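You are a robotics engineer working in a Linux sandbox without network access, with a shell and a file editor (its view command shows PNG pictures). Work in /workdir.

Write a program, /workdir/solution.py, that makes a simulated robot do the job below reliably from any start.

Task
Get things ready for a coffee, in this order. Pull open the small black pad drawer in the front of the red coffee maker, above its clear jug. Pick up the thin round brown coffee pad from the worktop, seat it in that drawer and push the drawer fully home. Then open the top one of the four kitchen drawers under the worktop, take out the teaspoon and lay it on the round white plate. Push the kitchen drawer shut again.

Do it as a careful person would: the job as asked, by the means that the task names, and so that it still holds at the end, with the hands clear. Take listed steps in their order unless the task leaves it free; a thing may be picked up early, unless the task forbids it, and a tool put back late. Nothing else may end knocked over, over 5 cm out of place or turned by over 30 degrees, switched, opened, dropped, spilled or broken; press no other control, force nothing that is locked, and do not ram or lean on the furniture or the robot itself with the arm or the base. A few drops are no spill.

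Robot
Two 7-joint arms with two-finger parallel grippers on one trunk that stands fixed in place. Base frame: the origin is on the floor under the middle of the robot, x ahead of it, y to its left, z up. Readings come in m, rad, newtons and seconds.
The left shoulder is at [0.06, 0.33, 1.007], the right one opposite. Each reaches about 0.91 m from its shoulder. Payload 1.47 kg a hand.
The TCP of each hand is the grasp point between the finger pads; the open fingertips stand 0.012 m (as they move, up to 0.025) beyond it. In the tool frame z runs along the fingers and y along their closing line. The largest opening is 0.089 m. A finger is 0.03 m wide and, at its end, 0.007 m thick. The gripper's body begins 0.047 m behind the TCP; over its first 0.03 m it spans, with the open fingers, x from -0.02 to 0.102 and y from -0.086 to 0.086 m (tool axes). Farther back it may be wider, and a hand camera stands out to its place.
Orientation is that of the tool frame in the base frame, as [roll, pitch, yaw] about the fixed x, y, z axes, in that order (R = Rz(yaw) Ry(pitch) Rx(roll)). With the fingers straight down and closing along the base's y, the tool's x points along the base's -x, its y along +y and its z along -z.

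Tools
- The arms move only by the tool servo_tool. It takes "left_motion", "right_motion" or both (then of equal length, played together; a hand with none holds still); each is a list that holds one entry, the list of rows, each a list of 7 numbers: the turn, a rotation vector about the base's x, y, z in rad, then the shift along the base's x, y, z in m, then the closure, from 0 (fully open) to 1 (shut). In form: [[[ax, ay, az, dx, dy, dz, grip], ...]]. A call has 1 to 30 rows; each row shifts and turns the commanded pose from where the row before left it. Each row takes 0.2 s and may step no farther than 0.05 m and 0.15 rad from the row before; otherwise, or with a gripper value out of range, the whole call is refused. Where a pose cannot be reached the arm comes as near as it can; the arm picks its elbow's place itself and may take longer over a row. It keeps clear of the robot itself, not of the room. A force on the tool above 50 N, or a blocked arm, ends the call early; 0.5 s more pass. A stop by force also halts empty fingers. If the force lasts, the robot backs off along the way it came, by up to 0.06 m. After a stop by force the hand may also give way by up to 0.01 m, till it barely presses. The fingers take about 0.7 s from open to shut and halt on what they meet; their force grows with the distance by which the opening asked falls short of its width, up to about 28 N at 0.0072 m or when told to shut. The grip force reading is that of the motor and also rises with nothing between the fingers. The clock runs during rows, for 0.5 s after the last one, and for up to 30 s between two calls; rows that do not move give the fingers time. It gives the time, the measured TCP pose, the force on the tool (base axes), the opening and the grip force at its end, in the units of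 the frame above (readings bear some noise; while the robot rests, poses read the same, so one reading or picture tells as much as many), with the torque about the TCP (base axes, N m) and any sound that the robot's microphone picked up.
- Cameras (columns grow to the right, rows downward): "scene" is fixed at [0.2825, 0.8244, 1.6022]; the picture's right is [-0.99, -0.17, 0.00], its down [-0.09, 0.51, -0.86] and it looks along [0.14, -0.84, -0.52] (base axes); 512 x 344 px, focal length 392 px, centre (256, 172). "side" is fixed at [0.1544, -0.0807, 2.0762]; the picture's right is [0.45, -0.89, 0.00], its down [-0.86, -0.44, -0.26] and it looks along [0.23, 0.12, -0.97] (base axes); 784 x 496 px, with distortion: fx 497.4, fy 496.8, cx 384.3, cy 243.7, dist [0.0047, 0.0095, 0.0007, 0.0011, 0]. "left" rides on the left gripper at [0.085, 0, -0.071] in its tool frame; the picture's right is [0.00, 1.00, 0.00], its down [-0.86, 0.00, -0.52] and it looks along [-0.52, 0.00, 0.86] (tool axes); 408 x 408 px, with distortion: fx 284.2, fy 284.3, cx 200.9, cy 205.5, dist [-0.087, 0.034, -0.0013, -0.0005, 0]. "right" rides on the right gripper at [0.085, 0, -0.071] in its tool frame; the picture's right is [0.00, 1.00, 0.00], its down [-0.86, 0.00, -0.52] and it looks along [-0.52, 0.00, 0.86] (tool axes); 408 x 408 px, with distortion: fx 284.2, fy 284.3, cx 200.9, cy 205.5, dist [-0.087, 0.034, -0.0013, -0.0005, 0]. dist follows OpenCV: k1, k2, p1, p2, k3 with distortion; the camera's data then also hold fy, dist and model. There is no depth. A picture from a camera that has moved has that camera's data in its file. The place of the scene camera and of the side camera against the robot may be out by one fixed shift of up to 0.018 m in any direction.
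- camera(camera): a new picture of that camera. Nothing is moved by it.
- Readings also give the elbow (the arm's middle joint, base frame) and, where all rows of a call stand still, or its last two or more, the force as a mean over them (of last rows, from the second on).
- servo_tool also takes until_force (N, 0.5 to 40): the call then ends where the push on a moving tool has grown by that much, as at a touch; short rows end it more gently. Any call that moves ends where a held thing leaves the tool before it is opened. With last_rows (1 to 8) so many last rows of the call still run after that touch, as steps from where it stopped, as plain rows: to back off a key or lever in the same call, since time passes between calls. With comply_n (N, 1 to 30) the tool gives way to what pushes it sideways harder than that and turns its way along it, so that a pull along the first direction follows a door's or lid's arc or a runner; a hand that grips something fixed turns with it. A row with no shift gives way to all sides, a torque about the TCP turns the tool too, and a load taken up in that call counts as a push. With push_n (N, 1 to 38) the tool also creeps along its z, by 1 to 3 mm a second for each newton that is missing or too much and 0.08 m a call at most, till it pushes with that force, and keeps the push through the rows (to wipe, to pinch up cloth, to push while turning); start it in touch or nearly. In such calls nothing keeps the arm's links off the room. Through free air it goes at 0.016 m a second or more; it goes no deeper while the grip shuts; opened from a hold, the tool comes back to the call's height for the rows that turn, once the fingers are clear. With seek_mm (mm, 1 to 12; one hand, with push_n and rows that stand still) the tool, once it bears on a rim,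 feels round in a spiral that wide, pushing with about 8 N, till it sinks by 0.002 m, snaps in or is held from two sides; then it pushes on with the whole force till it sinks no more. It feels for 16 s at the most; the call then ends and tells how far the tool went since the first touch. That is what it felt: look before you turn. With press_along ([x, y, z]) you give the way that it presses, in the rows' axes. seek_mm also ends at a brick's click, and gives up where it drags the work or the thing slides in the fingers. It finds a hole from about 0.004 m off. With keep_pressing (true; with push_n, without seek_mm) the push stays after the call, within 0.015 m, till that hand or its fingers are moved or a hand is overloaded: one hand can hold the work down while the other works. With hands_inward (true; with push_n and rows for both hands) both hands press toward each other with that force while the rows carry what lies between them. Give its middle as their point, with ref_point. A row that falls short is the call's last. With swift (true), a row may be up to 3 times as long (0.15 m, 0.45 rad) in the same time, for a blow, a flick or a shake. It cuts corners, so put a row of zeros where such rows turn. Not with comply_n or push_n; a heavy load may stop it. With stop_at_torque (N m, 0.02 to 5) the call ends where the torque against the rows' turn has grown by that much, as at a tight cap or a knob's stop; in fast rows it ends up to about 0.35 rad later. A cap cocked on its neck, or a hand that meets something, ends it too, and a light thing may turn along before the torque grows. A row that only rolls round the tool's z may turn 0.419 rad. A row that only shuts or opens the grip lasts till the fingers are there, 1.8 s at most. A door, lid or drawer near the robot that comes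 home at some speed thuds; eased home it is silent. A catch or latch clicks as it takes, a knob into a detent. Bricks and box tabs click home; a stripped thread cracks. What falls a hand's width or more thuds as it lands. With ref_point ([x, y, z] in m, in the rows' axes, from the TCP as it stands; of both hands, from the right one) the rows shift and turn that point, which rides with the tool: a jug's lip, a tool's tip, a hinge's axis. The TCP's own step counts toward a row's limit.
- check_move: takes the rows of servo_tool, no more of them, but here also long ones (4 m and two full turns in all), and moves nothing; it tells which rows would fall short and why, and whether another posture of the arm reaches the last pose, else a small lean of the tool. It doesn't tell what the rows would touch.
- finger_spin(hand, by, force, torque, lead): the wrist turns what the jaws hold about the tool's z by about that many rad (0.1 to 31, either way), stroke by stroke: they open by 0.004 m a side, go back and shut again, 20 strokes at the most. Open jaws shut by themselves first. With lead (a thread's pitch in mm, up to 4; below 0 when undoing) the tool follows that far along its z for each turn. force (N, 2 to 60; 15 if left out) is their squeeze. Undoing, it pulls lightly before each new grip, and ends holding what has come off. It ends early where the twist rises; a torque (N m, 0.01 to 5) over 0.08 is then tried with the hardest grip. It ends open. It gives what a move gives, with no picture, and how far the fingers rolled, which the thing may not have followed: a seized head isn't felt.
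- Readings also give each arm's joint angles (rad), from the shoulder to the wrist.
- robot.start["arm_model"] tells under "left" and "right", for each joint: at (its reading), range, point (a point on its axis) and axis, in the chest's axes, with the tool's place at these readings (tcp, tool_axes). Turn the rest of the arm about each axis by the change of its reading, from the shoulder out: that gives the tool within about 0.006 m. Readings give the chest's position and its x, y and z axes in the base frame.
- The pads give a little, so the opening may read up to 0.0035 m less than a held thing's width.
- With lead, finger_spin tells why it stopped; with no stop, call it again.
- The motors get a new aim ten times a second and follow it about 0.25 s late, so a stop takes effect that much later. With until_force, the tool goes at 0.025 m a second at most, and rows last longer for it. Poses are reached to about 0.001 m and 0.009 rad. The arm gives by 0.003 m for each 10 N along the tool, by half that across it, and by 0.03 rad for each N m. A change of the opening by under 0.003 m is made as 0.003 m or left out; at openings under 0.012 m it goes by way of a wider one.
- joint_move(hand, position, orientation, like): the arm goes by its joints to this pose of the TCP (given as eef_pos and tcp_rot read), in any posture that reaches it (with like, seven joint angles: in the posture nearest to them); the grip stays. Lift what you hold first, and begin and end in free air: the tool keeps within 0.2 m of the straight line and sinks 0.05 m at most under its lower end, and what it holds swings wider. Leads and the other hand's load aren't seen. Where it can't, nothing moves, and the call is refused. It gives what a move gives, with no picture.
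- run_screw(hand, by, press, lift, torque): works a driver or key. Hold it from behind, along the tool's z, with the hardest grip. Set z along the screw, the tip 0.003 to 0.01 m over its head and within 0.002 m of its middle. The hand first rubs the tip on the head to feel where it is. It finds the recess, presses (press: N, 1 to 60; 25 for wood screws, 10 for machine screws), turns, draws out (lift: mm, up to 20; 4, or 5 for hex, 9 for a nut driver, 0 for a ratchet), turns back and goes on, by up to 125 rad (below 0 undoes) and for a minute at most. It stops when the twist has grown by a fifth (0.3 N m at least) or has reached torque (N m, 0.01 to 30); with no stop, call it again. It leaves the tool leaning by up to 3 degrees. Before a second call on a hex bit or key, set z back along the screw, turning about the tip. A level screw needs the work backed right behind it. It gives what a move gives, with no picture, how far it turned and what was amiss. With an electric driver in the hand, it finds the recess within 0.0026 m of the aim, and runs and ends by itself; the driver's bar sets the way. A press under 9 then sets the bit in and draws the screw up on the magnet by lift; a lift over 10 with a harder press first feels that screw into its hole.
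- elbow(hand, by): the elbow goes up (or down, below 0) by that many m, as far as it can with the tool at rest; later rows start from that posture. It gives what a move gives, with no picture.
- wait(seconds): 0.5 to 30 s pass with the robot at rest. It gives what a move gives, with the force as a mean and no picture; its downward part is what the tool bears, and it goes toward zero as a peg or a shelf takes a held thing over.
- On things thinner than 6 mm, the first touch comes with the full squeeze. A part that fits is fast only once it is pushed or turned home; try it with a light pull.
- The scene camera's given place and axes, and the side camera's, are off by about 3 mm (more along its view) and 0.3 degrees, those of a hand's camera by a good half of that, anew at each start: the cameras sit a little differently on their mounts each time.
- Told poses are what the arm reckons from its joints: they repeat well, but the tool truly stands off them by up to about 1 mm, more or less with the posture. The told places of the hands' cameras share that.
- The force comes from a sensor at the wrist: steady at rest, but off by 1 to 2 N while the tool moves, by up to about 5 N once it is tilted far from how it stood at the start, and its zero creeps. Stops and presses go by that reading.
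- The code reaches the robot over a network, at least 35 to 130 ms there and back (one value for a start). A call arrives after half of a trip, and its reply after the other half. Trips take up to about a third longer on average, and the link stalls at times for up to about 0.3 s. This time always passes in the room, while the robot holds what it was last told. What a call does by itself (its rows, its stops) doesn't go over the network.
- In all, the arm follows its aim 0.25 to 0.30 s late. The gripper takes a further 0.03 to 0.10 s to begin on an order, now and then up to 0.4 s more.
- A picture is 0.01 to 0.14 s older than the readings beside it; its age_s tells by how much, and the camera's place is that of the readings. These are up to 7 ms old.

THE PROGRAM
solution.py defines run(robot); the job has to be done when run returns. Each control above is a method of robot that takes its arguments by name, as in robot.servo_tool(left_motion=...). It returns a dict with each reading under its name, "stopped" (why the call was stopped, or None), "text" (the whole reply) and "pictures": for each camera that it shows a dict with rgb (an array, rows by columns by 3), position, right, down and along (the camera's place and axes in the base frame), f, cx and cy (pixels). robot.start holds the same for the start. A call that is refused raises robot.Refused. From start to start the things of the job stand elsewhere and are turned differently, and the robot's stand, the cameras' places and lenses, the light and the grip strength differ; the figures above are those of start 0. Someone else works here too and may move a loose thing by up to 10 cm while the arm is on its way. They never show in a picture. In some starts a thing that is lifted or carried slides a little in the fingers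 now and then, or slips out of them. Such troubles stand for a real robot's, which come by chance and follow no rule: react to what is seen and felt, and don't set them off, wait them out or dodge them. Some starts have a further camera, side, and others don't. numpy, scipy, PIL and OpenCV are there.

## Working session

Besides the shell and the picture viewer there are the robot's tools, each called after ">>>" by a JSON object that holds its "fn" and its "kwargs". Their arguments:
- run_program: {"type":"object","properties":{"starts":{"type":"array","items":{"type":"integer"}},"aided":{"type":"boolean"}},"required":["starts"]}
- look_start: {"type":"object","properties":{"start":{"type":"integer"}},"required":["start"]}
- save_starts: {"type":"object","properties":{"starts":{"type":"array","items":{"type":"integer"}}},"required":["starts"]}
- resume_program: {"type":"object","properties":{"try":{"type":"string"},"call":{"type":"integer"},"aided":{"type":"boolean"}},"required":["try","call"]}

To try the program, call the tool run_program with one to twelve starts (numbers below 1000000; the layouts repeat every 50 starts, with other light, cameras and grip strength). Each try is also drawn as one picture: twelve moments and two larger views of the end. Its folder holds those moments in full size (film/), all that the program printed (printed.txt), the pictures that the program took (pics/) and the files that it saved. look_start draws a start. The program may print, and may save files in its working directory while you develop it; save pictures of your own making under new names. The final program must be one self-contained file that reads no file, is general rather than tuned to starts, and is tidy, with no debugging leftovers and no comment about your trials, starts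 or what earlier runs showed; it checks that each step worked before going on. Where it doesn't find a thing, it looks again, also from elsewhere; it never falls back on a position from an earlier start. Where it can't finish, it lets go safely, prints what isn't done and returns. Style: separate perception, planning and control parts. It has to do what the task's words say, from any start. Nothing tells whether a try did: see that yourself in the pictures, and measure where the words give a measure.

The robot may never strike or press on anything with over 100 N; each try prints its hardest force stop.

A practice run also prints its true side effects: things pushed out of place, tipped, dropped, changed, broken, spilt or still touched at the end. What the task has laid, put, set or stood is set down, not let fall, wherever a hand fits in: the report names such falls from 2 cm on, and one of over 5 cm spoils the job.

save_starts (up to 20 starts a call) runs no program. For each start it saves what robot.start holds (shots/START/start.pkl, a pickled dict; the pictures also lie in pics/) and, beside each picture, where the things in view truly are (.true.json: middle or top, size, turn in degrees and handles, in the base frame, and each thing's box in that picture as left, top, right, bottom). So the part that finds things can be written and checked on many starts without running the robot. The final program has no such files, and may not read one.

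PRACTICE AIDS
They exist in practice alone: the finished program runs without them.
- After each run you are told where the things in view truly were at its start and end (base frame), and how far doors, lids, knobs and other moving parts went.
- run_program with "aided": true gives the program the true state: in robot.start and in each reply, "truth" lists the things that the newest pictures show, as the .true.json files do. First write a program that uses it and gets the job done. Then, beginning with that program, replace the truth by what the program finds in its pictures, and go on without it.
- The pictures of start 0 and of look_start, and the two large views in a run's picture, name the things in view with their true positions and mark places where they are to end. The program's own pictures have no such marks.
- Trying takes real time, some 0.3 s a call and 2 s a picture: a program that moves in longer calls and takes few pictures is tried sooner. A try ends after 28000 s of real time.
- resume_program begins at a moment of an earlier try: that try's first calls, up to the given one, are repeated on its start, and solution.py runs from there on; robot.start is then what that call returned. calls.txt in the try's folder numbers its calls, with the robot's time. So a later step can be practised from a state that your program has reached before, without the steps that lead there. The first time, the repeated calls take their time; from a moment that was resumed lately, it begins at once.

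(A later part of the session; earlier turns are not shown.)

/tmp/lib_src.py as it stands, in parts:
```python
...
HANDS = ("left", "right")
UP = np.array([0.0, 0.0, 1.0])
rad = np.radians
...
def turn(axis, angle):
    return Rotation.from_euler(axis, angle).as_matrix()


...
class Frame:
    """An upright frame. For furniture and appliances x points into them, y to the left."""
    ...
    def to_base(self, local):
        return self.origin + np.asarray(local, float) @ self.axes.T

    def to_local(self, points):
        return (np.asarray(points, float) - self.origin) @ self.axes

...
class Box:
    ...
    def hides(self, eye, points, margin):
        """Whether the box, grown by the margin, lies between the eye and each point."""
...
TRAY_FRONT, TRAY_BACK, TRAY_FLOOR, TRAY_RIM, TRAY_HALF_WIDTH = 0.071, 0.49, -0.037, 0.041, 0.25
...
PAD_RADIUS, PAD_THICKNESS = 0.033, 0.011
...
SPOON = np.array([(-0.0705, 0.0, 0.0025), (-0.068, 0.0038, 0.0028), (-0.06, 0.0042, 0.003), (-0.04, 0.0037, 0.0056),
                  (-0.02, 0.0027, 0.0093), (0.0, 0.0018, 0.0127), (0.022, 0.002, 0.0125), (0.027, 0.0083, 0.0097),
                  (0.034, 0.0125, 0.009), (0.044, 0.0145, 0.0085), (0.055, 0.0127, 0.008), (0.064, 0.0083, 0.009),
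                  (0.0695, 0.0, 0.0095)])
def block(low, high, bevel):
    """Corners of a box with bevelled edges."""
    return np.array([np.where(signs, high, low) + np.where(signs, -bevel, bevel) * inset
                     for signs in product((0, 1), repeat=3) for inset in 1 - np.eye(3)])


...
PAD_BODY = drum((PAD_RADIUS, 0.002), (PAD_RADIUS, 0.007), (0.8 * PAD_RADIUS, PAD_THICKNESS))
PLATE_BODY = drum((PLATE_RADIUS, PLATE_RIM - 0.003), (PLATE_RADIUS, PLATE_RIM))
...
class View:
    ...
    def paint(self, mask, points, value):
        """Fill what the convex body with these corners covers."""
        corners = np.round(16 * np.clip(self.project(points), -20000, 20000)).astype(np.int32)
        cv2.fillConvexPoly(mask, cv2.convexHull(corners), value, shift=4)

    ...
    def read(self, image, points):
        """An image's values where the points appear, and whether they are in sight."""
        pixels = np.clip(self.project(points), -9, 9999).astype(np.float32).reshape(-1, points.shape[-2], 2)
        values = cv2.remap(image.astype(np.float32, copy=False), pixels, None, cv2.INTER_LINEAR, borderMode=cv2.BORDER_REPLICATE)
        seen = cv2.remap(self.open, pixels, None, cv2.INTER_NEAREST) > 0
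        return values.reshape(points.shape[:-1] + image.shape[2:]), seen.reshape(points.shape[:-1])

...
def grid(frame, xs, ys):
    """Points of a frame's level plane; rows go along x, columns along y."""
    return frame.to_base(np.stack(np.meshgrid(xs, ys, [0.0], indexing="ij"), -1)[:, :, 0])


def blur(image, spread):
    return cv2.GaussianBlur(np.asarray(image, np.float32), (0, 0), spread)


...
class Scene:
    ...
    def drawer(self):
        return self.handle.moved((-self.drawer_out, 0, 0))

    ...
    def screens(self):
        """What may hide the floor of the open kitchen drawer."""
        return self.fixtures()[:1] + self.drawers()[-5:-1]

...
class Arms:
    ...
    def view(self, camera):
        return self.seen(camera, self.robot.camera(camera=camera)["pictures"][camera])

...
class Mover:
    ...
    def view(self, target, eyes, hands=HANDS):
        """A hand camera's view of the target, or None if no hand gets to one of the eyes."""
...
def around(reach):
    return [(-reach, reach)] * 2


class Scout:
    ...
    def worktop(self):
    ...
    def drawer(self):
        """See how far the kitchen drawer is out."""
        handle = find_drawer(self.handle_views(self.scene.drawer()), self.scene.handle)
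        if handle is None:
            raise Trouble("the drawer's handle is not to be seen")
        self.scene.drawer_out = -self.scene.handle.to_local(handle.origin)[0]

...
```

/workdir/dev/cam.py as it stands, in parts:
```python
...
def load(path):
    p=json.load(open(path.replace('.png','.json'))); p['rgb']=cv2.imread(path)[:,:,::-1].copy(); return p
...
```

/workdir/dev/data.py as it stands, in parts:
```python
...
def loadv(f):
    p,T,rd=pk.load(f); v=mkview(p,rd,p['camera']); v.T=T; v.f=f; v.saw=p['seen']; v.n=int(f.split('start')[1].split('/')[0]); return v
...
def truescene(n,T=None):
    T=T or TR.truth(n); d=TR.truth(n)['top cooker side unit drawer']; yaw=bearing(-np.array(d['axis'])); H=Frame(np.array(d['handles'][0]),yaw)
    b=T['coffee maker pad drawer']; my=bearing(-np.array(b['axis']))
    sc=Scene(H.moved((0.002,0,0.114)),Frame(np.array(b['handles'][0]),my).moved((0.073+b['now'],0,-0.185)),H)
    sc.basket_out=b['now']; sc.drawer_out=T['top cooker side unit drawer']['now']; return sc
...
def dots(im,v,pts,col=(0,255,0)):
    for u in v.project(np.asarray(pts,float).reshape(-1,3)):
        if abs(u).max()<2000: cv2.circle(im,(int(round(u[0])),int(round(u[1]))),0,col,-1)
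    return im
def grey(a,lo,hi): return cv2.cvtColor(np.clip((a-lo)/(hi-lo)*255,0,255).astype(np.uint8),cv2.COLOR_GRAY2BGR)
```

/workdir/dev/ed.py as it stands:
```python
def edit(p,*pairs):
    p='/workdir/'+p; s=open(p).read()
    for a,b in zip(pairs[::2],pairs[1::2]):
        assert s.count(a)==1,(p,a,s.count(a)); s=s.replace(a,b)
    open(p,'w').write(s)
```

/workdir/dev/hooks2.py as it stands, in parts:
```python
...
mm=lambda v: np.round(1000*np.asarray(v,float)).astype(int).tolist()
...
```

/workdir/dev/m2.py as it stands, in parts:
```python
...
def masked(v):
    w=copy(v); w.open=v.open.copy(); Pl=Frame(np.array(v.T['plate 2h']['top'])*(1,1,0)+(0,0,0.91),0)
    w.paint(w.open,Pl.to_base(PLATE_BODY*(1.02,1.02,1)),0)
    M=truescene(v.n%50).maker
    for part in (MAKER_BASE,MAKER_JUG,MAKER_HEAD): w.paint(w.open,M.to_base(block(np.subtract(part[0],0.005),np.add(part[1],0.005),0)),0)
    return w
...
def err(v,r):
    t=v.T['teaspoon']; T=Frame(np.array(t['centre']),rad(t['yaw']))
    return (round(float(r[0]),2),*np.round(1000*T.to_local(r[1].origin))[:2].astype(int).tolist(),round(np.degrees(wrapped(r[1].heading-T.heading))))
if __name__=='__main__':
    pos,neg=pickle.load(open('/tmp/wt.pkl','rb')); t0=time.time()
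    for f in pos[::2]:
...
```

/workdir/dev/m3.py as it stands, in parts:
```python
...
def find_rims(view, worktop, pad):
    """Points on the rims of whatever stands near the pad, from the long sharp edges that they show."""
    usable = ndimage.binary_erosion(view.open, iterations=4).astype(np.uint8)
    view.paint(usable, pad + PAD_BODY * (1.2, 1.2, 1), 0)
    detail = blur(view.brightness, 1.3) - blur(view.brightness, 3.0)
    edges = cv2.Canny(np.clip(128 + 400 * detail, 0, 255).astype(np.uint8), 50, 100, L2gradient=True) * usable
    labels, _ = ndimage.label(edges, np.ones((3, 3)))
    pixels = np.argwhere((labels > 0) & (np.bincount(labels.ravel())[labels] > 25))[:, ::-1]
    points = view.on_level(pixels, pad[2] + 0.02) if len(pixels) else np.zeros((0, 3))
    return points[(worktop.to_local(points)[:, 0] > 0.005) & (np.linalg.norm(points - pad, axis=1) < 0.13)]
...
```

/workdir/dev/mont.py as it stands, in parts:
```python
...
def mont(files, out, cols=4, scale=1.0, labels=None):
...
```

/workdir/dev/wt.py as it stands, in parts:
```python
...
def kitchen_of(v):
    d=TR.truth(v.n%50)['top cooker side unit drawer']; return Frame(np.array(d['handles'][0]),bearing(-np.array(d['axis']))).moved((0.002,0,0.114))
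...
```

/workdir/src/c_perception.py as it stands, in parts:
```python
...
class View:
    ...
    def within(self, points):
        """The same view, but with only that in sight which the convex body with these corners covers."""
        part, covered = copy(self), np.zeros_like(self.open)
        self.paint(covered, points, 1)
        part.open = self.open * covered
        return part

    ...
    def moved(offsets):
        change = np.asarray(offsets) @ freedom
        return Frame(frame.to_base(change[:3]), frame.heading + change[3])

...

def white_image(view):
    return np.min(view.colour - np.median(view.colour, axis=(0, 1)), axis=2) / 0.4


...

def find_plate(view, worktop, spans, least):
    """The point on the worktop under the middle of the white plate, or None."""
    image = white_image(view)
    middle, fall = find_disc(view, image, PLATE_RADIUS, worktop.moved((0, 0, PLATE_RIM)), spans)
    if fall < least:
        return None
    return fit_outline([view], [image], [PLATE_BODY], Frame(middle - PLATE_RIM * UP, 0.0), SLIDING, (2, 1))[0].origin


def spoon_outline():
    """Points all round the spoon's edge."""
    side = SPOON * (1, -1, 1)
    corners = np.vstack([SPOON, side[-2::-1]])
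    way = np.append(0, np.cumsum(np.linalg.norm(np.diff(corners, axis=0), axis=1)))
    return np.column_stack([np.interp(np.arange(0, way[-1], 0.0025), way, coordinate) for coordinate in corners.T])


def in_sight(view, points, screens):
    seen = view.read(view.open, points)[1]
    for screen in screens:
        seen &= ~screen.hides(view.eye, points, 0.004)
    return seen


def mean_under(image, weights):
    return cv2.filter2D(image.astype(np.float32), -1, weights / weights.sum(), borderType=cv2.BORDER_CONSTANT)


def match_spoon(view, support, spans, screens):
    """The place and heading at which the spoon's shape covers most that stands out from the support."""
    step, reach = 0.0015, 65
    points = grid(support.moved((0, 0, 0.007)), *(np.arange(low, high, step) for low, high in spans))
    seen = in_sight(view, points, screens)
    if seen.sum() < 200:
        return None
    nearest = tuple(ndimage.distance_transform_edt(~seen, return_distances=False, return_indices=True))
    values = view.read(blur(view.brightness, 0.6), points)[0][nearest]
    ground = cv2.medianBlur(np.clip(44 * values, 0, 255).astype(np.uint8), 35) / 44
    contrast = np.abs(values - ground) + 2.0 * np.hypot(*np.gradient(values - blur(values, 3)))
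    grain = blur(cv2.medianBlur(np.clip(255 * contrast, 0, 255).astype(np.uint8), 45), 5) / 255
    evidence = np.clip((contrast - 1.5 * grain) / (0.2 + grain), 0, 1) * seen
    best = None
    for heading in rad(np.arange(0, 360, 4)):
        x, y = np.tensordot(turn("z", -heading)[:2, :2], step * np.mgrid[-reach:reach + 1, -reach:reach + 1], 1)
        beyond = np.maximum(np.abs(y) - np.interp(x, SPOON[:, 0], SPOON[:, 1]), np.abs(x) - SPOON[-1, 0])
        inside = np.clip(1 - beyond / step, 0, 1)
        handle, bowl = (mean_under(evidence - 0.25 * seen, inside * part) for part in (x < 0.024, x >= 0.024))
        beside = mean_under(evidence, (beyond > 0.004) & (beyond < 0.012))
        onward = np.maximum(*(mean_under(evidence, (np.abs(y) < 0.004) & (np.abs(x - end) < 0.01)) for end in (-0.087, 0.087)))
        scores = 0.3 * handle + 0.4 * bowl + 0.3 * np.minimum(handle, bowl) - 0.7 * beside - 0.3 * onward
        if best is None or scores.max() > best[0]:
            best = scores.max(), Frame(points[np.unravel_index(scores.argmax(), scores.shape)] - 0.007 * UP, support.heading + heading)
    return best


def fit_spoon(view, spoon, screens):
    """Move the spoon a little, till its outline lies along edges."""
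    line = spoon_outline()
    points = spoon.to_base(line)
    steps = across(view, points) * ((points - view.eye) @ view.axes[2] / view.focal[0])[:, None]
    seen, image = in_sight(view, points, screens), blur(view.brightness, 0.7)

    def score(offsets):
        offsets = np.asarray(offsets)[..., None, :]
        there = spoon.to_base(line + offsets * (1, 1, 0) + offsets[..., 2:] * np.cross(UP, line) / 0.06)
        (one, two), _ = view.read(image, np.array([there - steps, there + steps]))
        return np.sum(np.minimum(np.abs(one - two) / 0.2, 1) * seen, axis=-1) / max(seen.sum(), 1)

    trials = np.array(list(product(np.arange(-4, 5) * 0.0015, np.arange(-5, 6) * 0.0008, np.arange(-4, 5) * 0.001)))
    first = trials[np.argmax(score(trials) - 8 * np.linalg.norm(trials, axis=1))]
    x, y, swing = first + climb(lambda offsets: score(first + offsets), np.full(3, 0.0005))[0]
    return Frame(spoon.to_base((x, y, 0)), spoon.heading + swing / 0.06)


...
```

View /workdir/view/a.png

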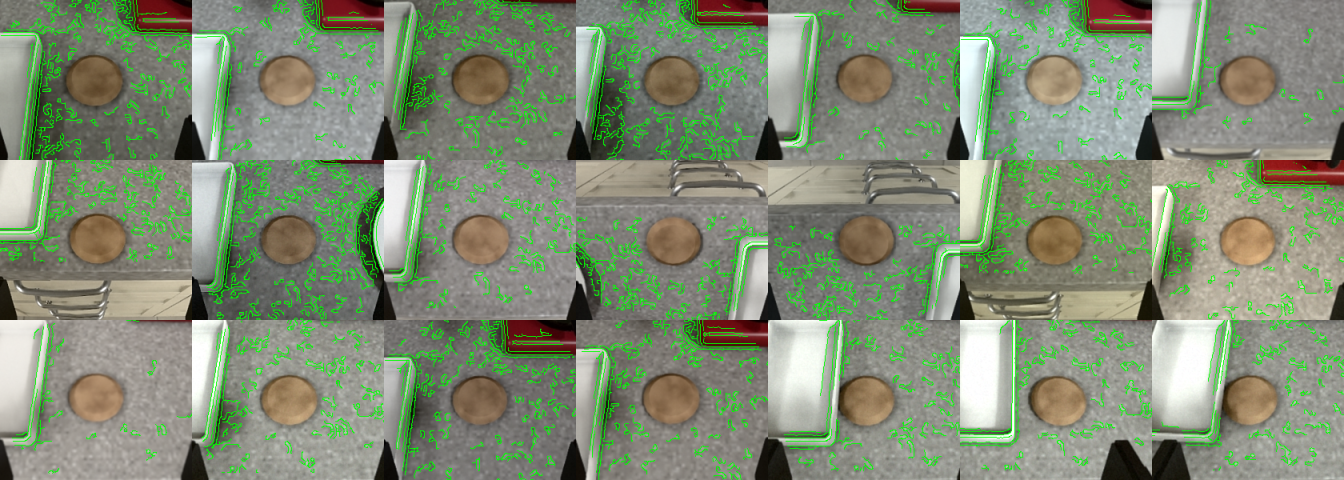

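```bash
cd /workdir/dev; python3 - <<'E'
s=open('m3.py').read()
a=s.index('    usable = '); b=s.index("TH=0.05")
s=s[:a]+'''    x = worktop.to_local(pad)[0]
    points = grid(Frame(pad + 0.02 * UP, worktop.heading), np.arange(max(0.015 - x, -0.12), 0.12, 0.0012), np.arange(-0.12, 0.12, 0.0012))
    itself = np.zeros_like(view.open); view.paint(itself, pad + PAD_BODY * (1.2, 1.2, 1), 1)
    seen = ndimage.binary_erosion(view.read(view.open, points)[1] & (view.read(itself, points)[0] == 0), iterations=2)
    nearest = tuple(ndimage.distance_transform_edt(~seen, return_distances=False, return_indices=True))
    values = view.read(blur(view.brightness, 0.5), points)[0][nearest]
    slopes = np.dot(np.stack(np.gradient(values - blur(values, 2.5)), -1), (1, 1j))
    grain = 2.5 * np.median(np.abs(slopes[seen])) + 0.012
    edges = seen * slopes ** 2 / (np.abs(slopes) ** 2 + grain ** 2)
    return points[(np.abs(ndimage.gaussian_filter(edges, 3)) > 0.2) & (np.abs(edges) > 0.45)]
'''+s[b:]
open('m3.py','w').write(s)
E
python3 m3.py
```

```text
(no output)
```

View /workdir/view/a.png

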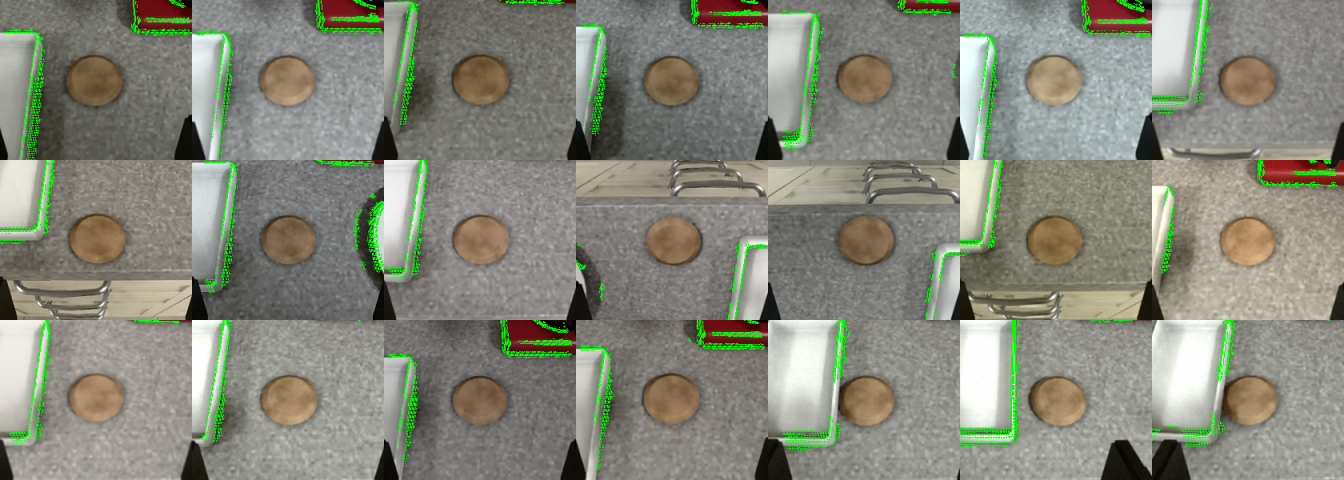

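```bash
cd /workdir/dev; python3 - <<'E'
from ed import edit
def cut(p,a,b,new):
    p='/workdir/'+p; s=open(p).read(); i=s.index(a); j=s.index(b,i); open(p,'w').write(s[:i]+new+s[j:])
P='src/c_perception.py'
cut(P,'def white_image(view):','def find_plate','''def in_sight(view, points, screens):
    seen = view.read(view.open, points)[1]
    for screen in screens:
        seen &= ~screen.hides(view.eye, points, 0.004)
    return seen


FINE = 0.0012  # the mesh of the grids in which edges are looked for


def edge_field(view, points, seen):
    """The edges in a grid that are sharper than its grain, as complex numbers.

    Their size is up to 1, and their angle twice that of the slope, so that both sides of a line agree."""
    nearest = tuple(ndimage.distance_transform_edt(~seen, return_distances=False, return_indices=True))
    values = view.read(blur(view.brightness, 0.5), points)[0][nearest]
    slopes = np.dot(np.stack(np.gradient(values - blur(values, 2.5)), -1), (1, 1j))
    grain = 2.5 * np.median(np.abs(slopes[seen])) + 0.012
    return seen * slopes ** 2 / (np.abs(slopes) ** 2 + grain ** 2)


def find_rims(view, worktop, pad):
    """Points on the rims of whatever stands near the pad: long sharp edges other than its own."""
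    points = grid(Frame(pad + 0.02 * UP, worktop.heading), *2 * [np.arange(-0.12, 0.12, FINE)])
    itself = view.read(view.within(pad + PAD_BODY * (1.05, 1.05, 1)).open, points)[0] > 0
    seen = ndimage.binary_erosion(in_sight(view, points, []) & ~itself & (worktop.to_local(points)[..., 0] > 0.015), iterations=2)
    edges = edge_field(view, points, seen)
    lines, _ = ndimage.label((np.abs(ndimage.gaussian_filter(edges, 3)) > 0.2) & (np.abs(edges) > 0.45), np.ones((3, 3)))
    apart = np.linalg.norm((points - pad)[..., :2], axis=-1) > PAD_RADIUS + 0.015
    return points[(lines > 0) & np.isin(lines, lines[apart])]


def white_image(view):
    return np.min(view.colour - np.median(view.colour, axis=(0, 1)), axis=2) / 0.4


''')
s=open('/workdir/'+P).read(); i=s.rindex('def in_sight'); j=s.index('def mean_under'); open('/workdir/'+P,'w').write(s[:i]+s[j:])
cut(P,'def match_spoon','def fit_spoon','''def match_spoon(view, support, spans, screens):
    """The best score and frame for a spoon: edges along its handle and all over its bowl, but none round it."""
    points = grid(support.moved((0, 0, 0.007)), *(np.arange(low, high, FINE) for low, high in spans))
    seen = ndimage.binary_erosion(in_sight(view, points, screens), iterations=2)
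    if seen.sum() < 400:
        return None
    edges = edge_field(view, points, seen)
    sharp = np.abs(edges) - np.median(np.abs(edges[seen])) * seen
    matches = []
    for heading in rad(np.arange(0, 360, 4)):
        x, y = np.tensordot(turn("z", -heading)[:2, :2], FINE * np.mgrid[-82:83, -82:83], 1)
        beyond = np.maximum(np.abs(y) - np.interp(x, SPOON[:, 0], SPOON[:, 1]), np.abs(x) - SPOON[-1, 0])
        lengthwise = -(edges * np.exp(-2j * heading)).real
        handle = mean_under(lengthwise, (beyond < 0.0015) & (x < 0.022))
        left, right = (mean_under(sharp, (beyond < 0.0015) & (x > 0.026) & (side * y > 0.004)) for side in (1, -1))
        beside = mean_under(sharp, (beyond > 0.005) & (beyond < 0.012))
        onward = np.maximum(*(mean_under(lengthwise, (np.abs(y) < 0.004) & (np.abs(x - end) < 0.01)) for end in (-0.087, 0.087)))
        scores = (0.3 * handle + 0.15 * (left + right) + 0.8 * np.min([handle, left, right], axis=0)
                  - 0.7 * beside - 0.4 * np.maximum(onward, 0))
        middle = points[np.unravel_index(scores.argmax(), scores.shape)]
        matches.append((scores.max(), Frame(middle - 0.007 * UP, support.heading + heading)))
    return max(matches, key=lambda match: match[0])


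''')
E
cat > t.py <<'E'
from m2 import *
import random
random.seed(2)
fs=[f for f in sorted(glob.glob('/workdir/runs/0[123][0-9]*/*.pkl')) if 'spoonnear' in f or 'spoonindrawer' in f]; random.shuffle(fs)
cnt=Counter(); rows=[]; negs=[]; t0=time.time()
for f in fs:
    if time.time()-t0>480: break
    kind=f.split('_')[-1][:-4]
    try: v=loadv(f)
    except Exception: continue
    t=v.T.get('teaspoon')
    if not t or v.cam not in HANDS or v.saw is None: continue
    sc=truescene(v.n%50,v.T); c=np.array(t['centre']); T=Frame(c*(1,1,0)+(0,0,0.759),rad(t['yaw']))
    if c[2]>0.85 or c[2]<0.7: continue
    floor=sc.handle.moved(TRAY_FLOOR*UP); x,y,_=sc.drawer().to_local(floor.origin)
    vis=in_sight(v,T.to_base(spoon_outline()),sc.screens()).mean()
    key=(kind,vis>0.9,v.n)
    if cnt[key]>=(1 if vis>0.9 else 3): continue
    cnt[key]+=1
    spans=[(TRAY_FRONT-x+0.005,min(TRAY_BACK-x-0.005,0.3)),(-0.245,0.245)]
    a=match_spoon(v,floor,spans,sc.screens())
    if a: rows.append((round(vis,2),*err(v,a)))
    v.paint(v.open,T.to_base(block((-0.085,-0.03,0),(0.085,0.03,0.015),0)),0); b=match_spoon(v,floor,spans,sc.screens())
    if b: negs.append((round(float(b[0]),2),mm(sc.drawer().to_local(b[1].origin)[:2]) if 0 else np.round(1000*sc.drawer().to_local(b[1].origin)[:2]).tolist(),f[14:]))
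a=np.array(sorted(rows)); print(a[a[:,0]<0.9]); b=a[a[:,0]>=0.9]; print(len(b),np.sort(b[:,1])[:8],b[(np.abs(b[:,2:4]).max(1)>12)|(np.abs(b[:,4])>10)])
print(len(negs),sorted(negs)[::-1][:8],np.median([n[0] for n in negs]))
E
python3 t.py
```

```text
[[   0.      0.36 -341.    -85.   -123.  ]
 [   0.03    0.26 -222.   -308.     13.  ]
 [   0.03    0.29  -13.   -236.   -155.  ]
 [   0.04    0.24  -82.   -257.   -155.  ]
 [   0.11    0.26 -219.    179.    120.  ]
 [   0.17    0.28 -199.    119.    -76.  ]
 [   0.2     0.21 -242.    161.    -27.  ]
 [   0.24    0.28   62.    -55.    112.  ]
 [   0.28    0.2  -163.    127.    145.  ]
 [   0.39    0.19  120.    204.   -139.  ]
 [   0.41    0.22  -23.     -8.    176.  ]
 [   0.42    0.29   82.    -19.     37.  ]
 [   0.42    0.3    93.     16.      5.  ]
 [   0.46    0.28  -13.      4.   -171.  ]
 [   0.47    0.3   -14.      0.    178.  ]
 [   0.59    0.53   19.     35.    -45.  ]
 [   0.61    0.37   -1.     -2.      1.  ]
 [   0.63    0.39    3.     -1.      0.  ]
 [   0.63    0.43    8.      6.      1.  ]
 [   0.63    0.43    9.      5.      1.  ]
 [   0.64    0.42  -38.    -25.     29.  ]
 [   0.68    0.37    1.     -3.      1.  ]
 [   0.72    0.39  -23.     -2.     -2.  ]
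 [   0.72    0.51  -13.     -4.    173.  ]
 [   0.74    0.27  -19.      3.      6.  ]
 [   0.84    0.68    6.      0.     -5.  ]
 [   0.85    0.65    5.      1.     -1.  ]
 [   0.85    0.69    6.      0.     -5.  ]
 [   0.86    0.66   -5.      0.     -3.  ]
 [   0.89    0.55   -3.     -1.     -7.  ]
 [   0.89    0.66   -5.     -1.     -3.  ]]
47 [0.46 0.47 0.5  0.54 0.55 0.58 0.59 0.6 ] [[ 1.    0.54  1.   -2.   13.  ]]
78 [(0.38, [422.0, -64.0], '033_start15/26_spoonindrawer.pkl'), (0.38, [378.0, -112.0], '018_start22/18_spoonnear.pkl'), (0.38, [375.0, -207.0], '033_start10/30_spoonindrawer.pkl'), (0.37, [477.0, -129.0], '032_start57/16_spoonindrawer.pkl'), (0.37, [423.0, 5.0], '017_start0/17_spoonindrawer.pkl'), (0.36, [420.0, 37.0], '033_start15/27_spoonindrawer.pkl'), (0.35, [430.0, -11.0], '019_start26/18_spoonnear.pkl'), (0.34, [472.0, 44.0], '032_start57/20_spoonnear.pkl')] 0.25
```

```bash
cd /workdir/dev; cat > t2.py <<'E'
from m2 import *
ims=[];ims2=[]
for f in ['033_start15/26_spoonindrawer.pkl','018_start22/18_spoonnear.pkl','033_start10/30_spoonindrawer.pkl','032_start57/16_spoonindrawer.pkl']:
    v=loadv('/workdir/runs/'+f); t=v.T['teaspoon']; sc=truescene(v.n%50,v.T); c=np.array(t['centre']); T=Frame(c*(1,1,0)+(0,0,0.759),rad(t['yaw']))
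    floor=sc.handle.moved(TRAY_FLOOR*UP); x,y,_=sc.drawer().to_local(floor.origin)
    spans=[(TRAY_FRONT-x+0.005,min(TRAY_BACK-x-0.005,0.3)),(-0.245,0.245)]
    v.paint(v.open,T.to_base(block((-0.085,-0.03,0),(0.085,0.03,0.015),0)),0); b=match_spoon(v,floor,spans,sc.screens())
    points = grid(floor.moved((0, 0, 0.007)), *(np.arange(low, high, FINE) for low, high in spans)); seen = ndimage.binary_erosion(in_sight(v, points, sc.screens()), iterations=2)
    e=np.abs(edge_field(v,points,seen))
    ims.append(dots(dots(bgr(v),v,b[1].to_base(spoon_outline())),v,points[seen&~ndimage.binary_erosion(seen)],(0,0,255))); ims2.append(grey(e[::-1,::-1],0,1))
mont(ims+ims2,'/workdir/view/a.png',4,0.8,labels=[' ']*9)
E
python3 t2.py
```

```text
(no output)
```

View /workdir/view/a.png

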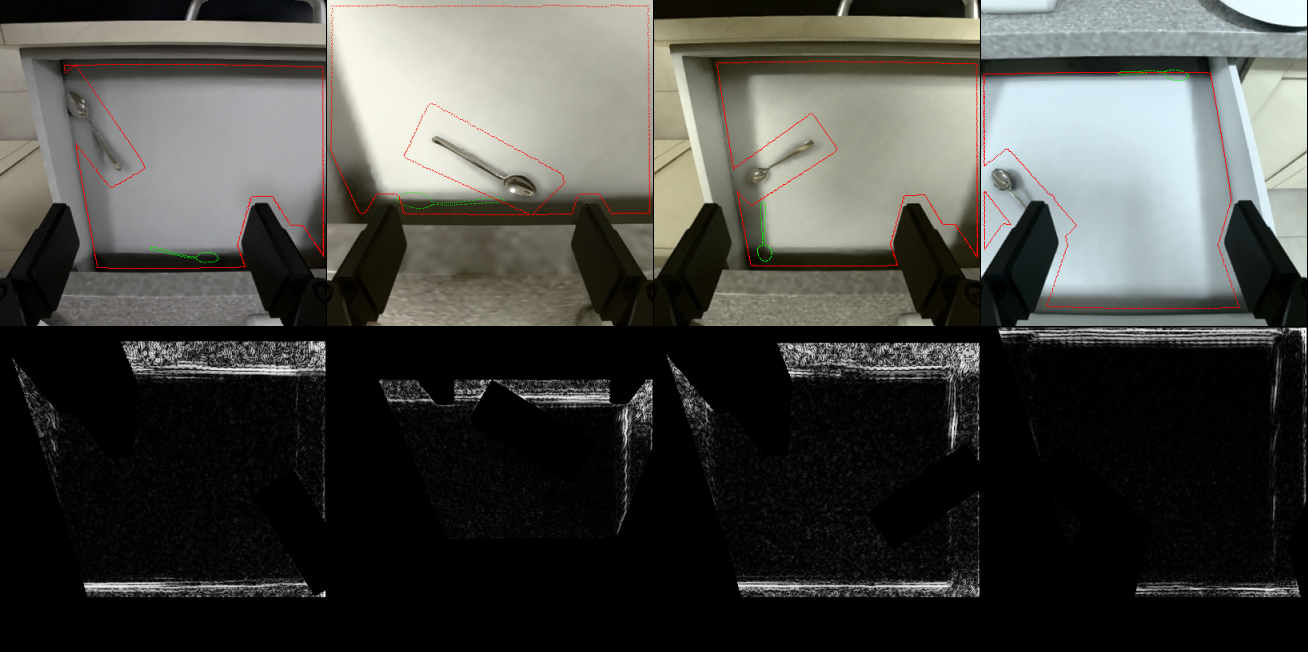

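```bash
cd /workdir/dev; cat > ms.py <<'E'
from m2 import *
import random,lib
def build():
    random.seed(2); S={}
    fs=[f for f in sorted(glob.glob('/workdir/runs/0[123][0-9]*/*.pkl')) if 'spoonnear' in f or 'spoonindrawer' in f or '_plate.' in f]; random.shuffle(fs); cnt=Counter()
    def add(k,f,n,lim,per=1):
        if cnt[k,n]<per and len(S.setdefault(k,[]))<lim: cnt[k,n]+=1; S[k].append(f)
    for f in fs:
        try: v=loadv(f)
        except Exception: continue
        t=v.T.get('teaspoon')
        if not t or v.cam not in HANDS or v.saw is None: continue
        c=np.array(t['centre'])
        if '_plate.' in f: add('plate+' if np.linalg.norm(c-v.T['plate 2h']['top'])<0.05 else 'plate-',f,v.n,10); continue
        if c[2]>0.85 or c[2]<0.7: continue
        sc=truescene(v.n%50,v.T); vis=in_sight(v,Frame(c*(1,1,0)+(0,0,0.759),rad(t['yaw'])).to_base(spoon_outline()),sc.screens()).mean()
        dark=sc.handle.to_local(c)[0]>0.0
        if vis>0.9: add('dark+' if dark else 'drawer+',f,v.n,10); add('drawer-',f,v.n,14)
        elif vis>0.38: add('part+',f,v.n,14,3)
    pos,neg=pickle.load(open('/tmp/wt.pkl','rb')); S['work+']=pos[:4]+pos[14:22:2]; S['work-']=[f for f in neg if '_pad.' not in f][::4]
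    pickle.dump(S,open('/tmp/ms.pkl','wb')); return S
def args(k,f):
    v=loadv(f)
    if k.startswith('work'):
        K=kitchen_of(v); c=K.to_local(v.T['plate 2h']['top']); return v,(masked(v),K.moved((0,c[1],0)),[(0.004,0.22),(-0.2,0.2)],[])
    sc=truescene(v.n%50,v.T); t=v.T['teaspoon']; c=np.array(t['centre'])
    if k.startswith('plate'):
        P=Frame(np.array(v.T['plate 2h']['top']),sc.kitchen.heading); return v,(v.within(P.to_base(PLATE_BODY*(0.95,0.95,1))),P,around(0.15),[])
    floor=sc.handle.moved(TRAY_FLOOR*UP); x,y,_=sc.drawer().to_local(floor.origin)
    if k=='drawer-': v.paint(v.open,Frame(c*(1,1,0)+(0,0,0.759),rad(t['yaw'])).to_base(block((-0.085,-0.03,0),(0.085,0.03,0.015),0)),0)
    return v,(v,floor,[(TRAY_FRONT-x+0.005,min(TRAY_BACK-x-0.005,0.25)),(-0.245,0.245)],sc.screens())
def report(m):
    S=pickle.load(open('/tmp/ms.pkl','rb')) if os.path.exists('/tmp/ms.pkl') else build()
    for k in sorted(S):
        out=[]
        for f in S[k]:
            v,a=args(k,f); r=m(*a)
            if r is None: continue
            e=err(v,r) if k[-1]=='+' else (round(float(r[0]),2),0,0,0); far=max(abs(e[1]),abs(e[2]))
            out.append('%.2f'%e[0]+('X' if far>60 else 'x' if far>12 or abs(e[3])>10 else ''))
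        print('  ',k,' '.join(sorted(out)).replace('0.','.'),flush=True)
E
cat > t.py <<'E'
from ms import *
fl,k=float(sys.argv[1]),float(sys.argv[2])
def edge_field(view, points, seen):
    nearest = tuple(ndimage.distance_transform_edt(~seen, return_distances=False, return_indices=True))
    values = view.read(blur(view.brightness, 0.5), points)[0][nearest]
    slopes = np.dot(np.stack(np.gradient(values - blur(values, 2.0)), -1), (1, 1j))
    grain = k * cv2.medianBlur(np.clip(1000 * np.abs(slopes), 0, 255).astype(np.uint8)[nearest], 51) / 1000 + fl
    return seen * slopes ** 2 / (np.abs(slopes) ** 2 + grain ** 2)
lib.edge_field=edge_field
print(fl,k); report(lib.match_spoon)
E
export OMP_NUM_THREADS=1; python3 -c "
from ms import *
build()"; (python3 t.py 0.025 2 > /tmp/o1 &  python3 t.py 0.045 1.5 > /tmp/o2; wait); cat /tmp/o1 /tmp/o2
```

```text
0.025 2.0
   dark+ .32 .47 .48 .48 .62 .65 .68 .71 .79
   drawer+ .35 .41 .49 .52 .55 .56 .62 .65 .67 .78
   drawer- .07 .08 .09 .09 .09 .09 .11 .12 .12 .13 .13 .14 .16 .16
   part+ .08X .13x .17x .19x .31 .32 .32 .33 .39x .42 .53 .61 .64 .66
   plate+ .44 .66 .66 .67 .69 .70 .72 .72 .73 .73
   plate- .06 .06 .06 .07 .08 .09 .09 .09 .10 .10
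   work+ .14 .17 .18 .19 .20 .22 .39 .40
   work- .05 .05 .06 .06 .06 .06 .07 .07 .07 .08 .09 .10 .13 .19
0.045 1.5
   dark+ .32 .41 .45 .50 .55 .60 .64 .72 .77
   drawer+ .31 .31 .41 .41 .46 .46 .56 .58 .59 .67
   drawer- .04 .05 .06 .07 .07 .07 .07 .09 .09 .09 .10 .10 .12 .13
   part+ .05X .08x .13x .18x .27 .28 .28 .28 .32 .36x .46 .59 .63 .65
   plate+ .36 .57 .60 .61 .63 .64 .65 .66 .66 .69
   plate- .03 .03 .03 .05 .05 .06 .06 .06 .07 .07
   work+ .14 .17 .18 .18x .20 .21 .38 .39
   work- .04 .05 .05 .05 .05 .05 .06 .06 .07 .08 .08 .10 .12 .18
```

```bash
cd /workdir && wc -l src/* && cat src/a_geometry.py src/b_shapes.py
```

```text
  138 src/a_geometry.py
  105 src/b_shapes.py
  422 src/c_perception.py
  177 src/d_planning.py
  188 src/d_scene.py
  123 src/d_spoon.py
  204 src/e_control.py
  180 src/f_scout.py
  260 src/g_job.py
 1797 total
"""Get things ready for a coffee: a pad into the coffee maker, a teaspoon onto the plate.

Parts: geometry, the shapes of the things, perception, planning, control, the job.
All lengths are in metres, angles in radians, places in the robot's base frame unless
a Frame is named.
"""
from collections import Counter, namedtuple
from contextlib import suppress
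from copy import copy
from dataclasses import dataclass, field, replace
from functools import partial
from itertools import product

import cv2
import numpy as np
from scipy import ndimage, optimize
from scipy.spatial.transform import Rotation

# ======================================================================================
# Geometry
# ======================================================================================

HANDS = ("left", "right")
UP = np.array([0.0, 0.0, 1.0])
rad = np.radians


class Trouble(Exception):
    """A step could not be done."""


def turn(axis, angle):
    return Rotation.from_euler(axis, angle).as_matrix()


def tool_axes(heading, lean=0.0, roll=0.0):
    """Fingers down, tipped forward by lean towards heading, then rolled about themselves.

    With no roll they close across the heading and the camera trails behind them."""
    return turn("z", heading) @ turn("y", -lean) @ np.diag([-1.0, 1.0, -1.0]) @ turn("z", roll)


def bearing(vector):
    return float(np.arctan2(vector[1], vector[0]))


def towards(heading):
    return np.array([np.cos(heading), np.sin(heading), 0.0])


def other_than(hand):
    return HANDS[1 - HANDS.index(hand)]


def wrapped(angle):
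    return (angle + np.pi) % (2 * np.pi) - np.pi


class Pose(namedtuple("Pose", "position axes")):
    """Place and orientation of a tool."""

    def shifted(self, offset):
        return Pose(self.position + offset, self.axes)

    def backed(self, distance):
        return self.shifted(-distance * self.axes[:, 2])

    def turned(self, angle):
        """Turned about the upright line through the TCP."""
        return Pose(self.position, turn("z", angle) @ self.axes)

    def carry(self, points):
        """Where points that are given in the tool frame lie."""
        return self.position[..., None, :] + points @ self.axes.swapaxes(-1, -2)

    def gap_to(self, other):
        """The shift and the rotation vector that lead to the other pose."""
        return other.position - self.position, Rotation.from_matrix(other.axes @ self.axes.T).as_rotvec()


@dataclass(frozen=True)
class Frame:
    """An upright frame. For furniture and appliances x points into them, y to the left."""
    origin: np.ndarray
    heading: float

    @property
    def axes(self):
        cos, sin = np.cos(self.heading), np.sin(self.heading)
        return np.array([[cos, -sin, 0.0], [sin, cos, 0.0], [0.0, 0.0, 1.0]])

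    @property
    def inward(self):
        return self.axes[:, 0]

    def to_base(self, local):
        return self.origin + np.asarray(local, float) @ self.axes.T

    def to_local(self, points):
        return (np.asarray(points, float) - self.origin) @ self.axes

    def moved(self, local):
        return Frame(self.to_base(local), self.heading)


BASE = Frame(np.zeros(3), 0.0)


@dataclass(frozen=True)
class Box:
    """An obstacle. So many of the hand's balls, from the fingertips on, are free to meet it."""
    frame: Frame
    low: tuple
    high: tuple
    exempt: int = 0

    def distance(self, points):
        local = self.frame.to_local(points)
        beyond = np.maximum(np.subtract(self.low, local), local - self.high)
        return np.linalg.norm(np.maximum(beyond, 0), axis=-1) + np.minimum(beyond.max(axis=-1), 0)

    def hides(self, eye, points, margin):
        """Whether the box, grown by the margin, lies between the eye and each point."""
        start = self.frame.to_local(eye)
        ways = self.frame.to_local(points) - start + 1e-9
        low, high = (np.subtract(self.low, margin) - start) / ways, (np.add(self.high, margin) - start) / ways
        enter, leave = np.minimum(low, high).max(-1), np.maximum(low, high).min(-1)
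        return (enter < leave) & (enter < 1) & (leave > 0)


def distances(points, boxes):
    """How far each ball's middle (second last axis) is from the nearest box that counts for it."""
    free = np.full(points.shape[:-1], np.inf)
    for box in boxes:
        free[..., box.exempt:] = np.minimum(free[..., box.exempt:], box.distance(points[..., box.exempt:, :]))
    return free


# ======================================================================================
# Shapes: the build of the robot and of the things it handles (never their places)
# ======================================================================================

FULL_OPENING = 0.089
FINGER_HALF_WIDTH = 0.016
STAND_FRONT = 0.16
STAND = [Box(BASE, (-0.14, -0.47, 0.70), (STAND_FRONT, 0.47, 0.752)),
         Box(BASE, (-0.14, -0.04, 0.75), (-0.06, 0.04, 1.45)),
         Box(BASE, (-0.17, -0.13, 1.45), (0.03, 0.13, 1.65))]

# Kitchen units, from the upper front edge of the worktop.
WORKTOP_THICKNESS = 0.04
UNIT_SETBACK = 0.038
LOW_THINGS = 0.035
APPLIANCE_SETBACK, APPLIANCE_HEIGHT = 0.19, 0.26
CUPBOARD_SETBACK, CUPBOARD_HEIGHT = 0.25, 0.53

# Kitchen drawer, from the middle of its handle's bar.
BAR_RADIUS, BAR_HALF_SPAN = 0.006, 0.08
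FRONT_FACE, FRONT_BACK, FRONT_TOP, FRONT_HALF_WIDTH = 0.041, 0.059, 0.072, 0.297
TRAY_FRONT, TRAY_BACK, TRAY_FLOOR, TRAY_RIM, TRAY_HALF_WIDTH = 0.071, 0.49, -0.037, 0.041, 0.25
DRAWER_TRAVEL, DRAWER_PITCH, BAR_DEPTH = 0.46, 0.1435, 0.114
HANDLE_LINE = np.array([(0.034, 0.0745, 0), (0.027, 0.0745, 0), (0.02, 0.0745, 0), (0.0137, 0.073, 0), (0.0068, 0.067, 0)]
                       + [(0.09 * y - 0.0015, y, 0) for y in (0.056, 0.046, 0.033, 0.02, 0.007)])
HANDLE_LINE = np.vstack([HANDLE_LINE, HANDLE_LINE[::-1] * (1, -1, 1)])

# Coffee maker, from the worktop under the middle of its shut pad drawer (the basket).
MAKER_BASE = (-0.0745, -0.2, 0.0), (0.135, 0.0837, 0.03)
MAKER_LID = (-0.062, -0.0743, 0.216), (0.136, 0.0743, 0.2485)
MAKER_COLUMN = (0.077, -0.0743, 0.03), (0.135, 0.0743, 0.2485)
MAKER_HEAD = (-0.057, -0.075, 0.161), (0.135, 0.075, 0.25)
MAKER_JUG = (-0.095, -0.05, 0.03), (0.06, 0.05, 0.137)
MAKER_TANK = (0.0, -0.19, 0.03), (0.135, 0.075, 0.2)
TAB_ROOT, TAB_END, TAB_WIDTH, TAB_HEIGHT = -0.055, -0.090, 0.04, 0.185
BASKET_FLOOR, BASKET_RIM, BASKET_HALF_WIDTH, BASKET_TRAVEL = 0.173, 0.2, 0.049, 0.115

PAD_RADIUS, PAD_THICKNESS = 0.033, 0.011
PLATE_RADIUS, PLATE_RIM, PLATE_FLOOR = 0.1, 0.022, 0.005

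# The teaspoon, from under its middle towards the bowl: rows of (x, half width, height of the edge).
SPOON = np.array([(-0.0705, 0.0, 0.0025), (-0.068, 0.0038, 0.0028), (-0.06, 0.0042, 0.003), (-0.04, 0.0037, 0.0056),
                  (-0.02, 0.0027, 0.0093), (0.0, 0.0018, 0.0127), (0.022, 0.002, 0.0125), (0.027, 0.0083, 0.0097),
                  (0.034, 0.0125, 0.009), (0.044, 0.0145, 0.0085), (0.055, 0.0127, 0.008), (0.064, 0.0083, 0.009),
                  (0.0695, 0.0, 0.0095)])


def block(low, high, bevel):
    """Corners of a box with bevelled edges."""
    return np.array([np.where(signs, high, low) + np.where(signs, -bevel, bevel) * inset
                     for signs in product((0, 1), repeat=3) for inset in 1 - np.eye(3)])


def drum(*rings, square=0.0):
    """Points round a body with these (radius, height) rings, drawn apart to a rounded square."""
    circle = np.array([towards(angle) for angle in rad(np.arange(3.75, 360, 7.5))])
    return np.vstack([radius * circle + square * np.sign(circle) + height * UP for radius, height in rings])


PAD_BODY = drum((PAD_RADIUS, 0.002), (PAD_RADIUS, 0.007), (0.8 * PAD_RADIUS, PAD_THICKNESS))
PLATE_BODY = drum((PLATE_RADIUS, PLATE_RIM - 0.003), (PLATE_RADIUS, PLATE_RIM))
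BASKET_BODIES = [drum((0.0315, BASKET_RIM - 0.001), (0.0275, BASKET_FLOOR - 0.004), square=0.018),
                 block((-0.085, -TAB_WIDTH / 2, 0.18), (TAB_ROOT, TAB_WIDTH / 2, 0.188), 0.001)]
MAKER_BODIES = [block(*MAKER_BASE, 0.008), block(*MAKER_LID, 0.004), block(*MAKER_COLUMN, 0.008)]


def finger_reach(width):
    """How far the fingertips stand beyond the TCP at this opening."""
    return np.sqrt(0.055 ** 2 - (width / 2 - 0.0087) ** 2) - 0.0305


def hand_in_view(width):
    """Corners, in the tool frame, of the convex parts of a hand that its own camera sees."""
    tip, half = finger_reach(width), width / 2
    fingers = [list(product((-0.017, 0.017), (half - 0.001, half + 0.008), (tip + 0.001, tip - 0.045))),
               list(product((-0.016, 0.016), (half + 0.003, half + 0.014), (tip - 0.017, tip - 0.05))),
               [*product((-0.012, 0.012), (half + 0.002, half + 0.02), (tip - 0.038, tip - 0.05)),
                *product((-0.012, 0.012), (0.004, 0.05 + 0.4 * width), (-0.046 - 0.2 * width, -0.062))]]
    body = list(product((-0.02, 0.031), (-0.06, 0.06), (-0.048, -0.06)))
    return [np.multiply(part, (1, side, 1)) for part in fingers for side in (1, -1)] + [np.array(body)]


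FINGERTIP_BALLS, FINGER_BALLS = 4, 10


def hand_balls(width):
    """Balls (x, y, z, radius) in the tool frame that outline a hand, from the fingertips up."""
    tip, half = finger_reach(width), width / 2
    knuckle = np.array([0.0, 0.045 + 0.4 * width, -0.042 - 0.27 * width, 0.009])
    half_hand = [(0.012, half + 0.003, tip - 0.004, 0.005), (-0.012, half + 0.003, tip - 0.004, 0.005),
                 (0.009, half + 0.007, tip - 0.018, 0.008), (-0.009, half + 0.007, tip - 0.018, 0.008),
                 (0.0, half + 0.005, tip - 0.042, 0.015), knuckle,
                 (knuckle + (0.0, half + 0.009, tip - 0.045, 0.013)) / 2]
    for back in np.linspace(0.0, 0.078, 6):
        radius = 0.012 + 0.2 * back
        half_hand += [(x, 0.052 - 0.07 * back - radius, -0.06 - back, radius)
                      for x in (radius - 0.021 - 0.18 * back, 0.030 + 0.09 * back - radius)]
    half_hand += [(-0.05, 0.012, z, 0.006) for z in (-0.087, -0.103, -0.118)]
    half_hand += [(0.077, 0.013, -0.081, 0.002), (0.096, 0.013, -0.0695, 0.002), (0.108, 0.013, -0.092, 0.002)]
    camera = [(0.094, 0.0, -0.086, 0.016), (0.07, 0.0, -0.105, 0.009), (0.054, 0.0, -0.116, 0.009), (0.038, 0.0, -0.126, 0.008)]
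    wrist = [(0.0, 0.0, -0.165, 0.040), (0.0, 0.045, -0.17, 0.015), (0.0, 0.0, -0.19, 0.042),
             (0.0, 0.0, -0.22, 0.048), (0.0, 0.0, -0.255, 0.055)]
    return np.array([np.multiply(ball, (1, side, 1, 1)) for ball in half_hand for side in (1, -1)] + camera + wrist)
```

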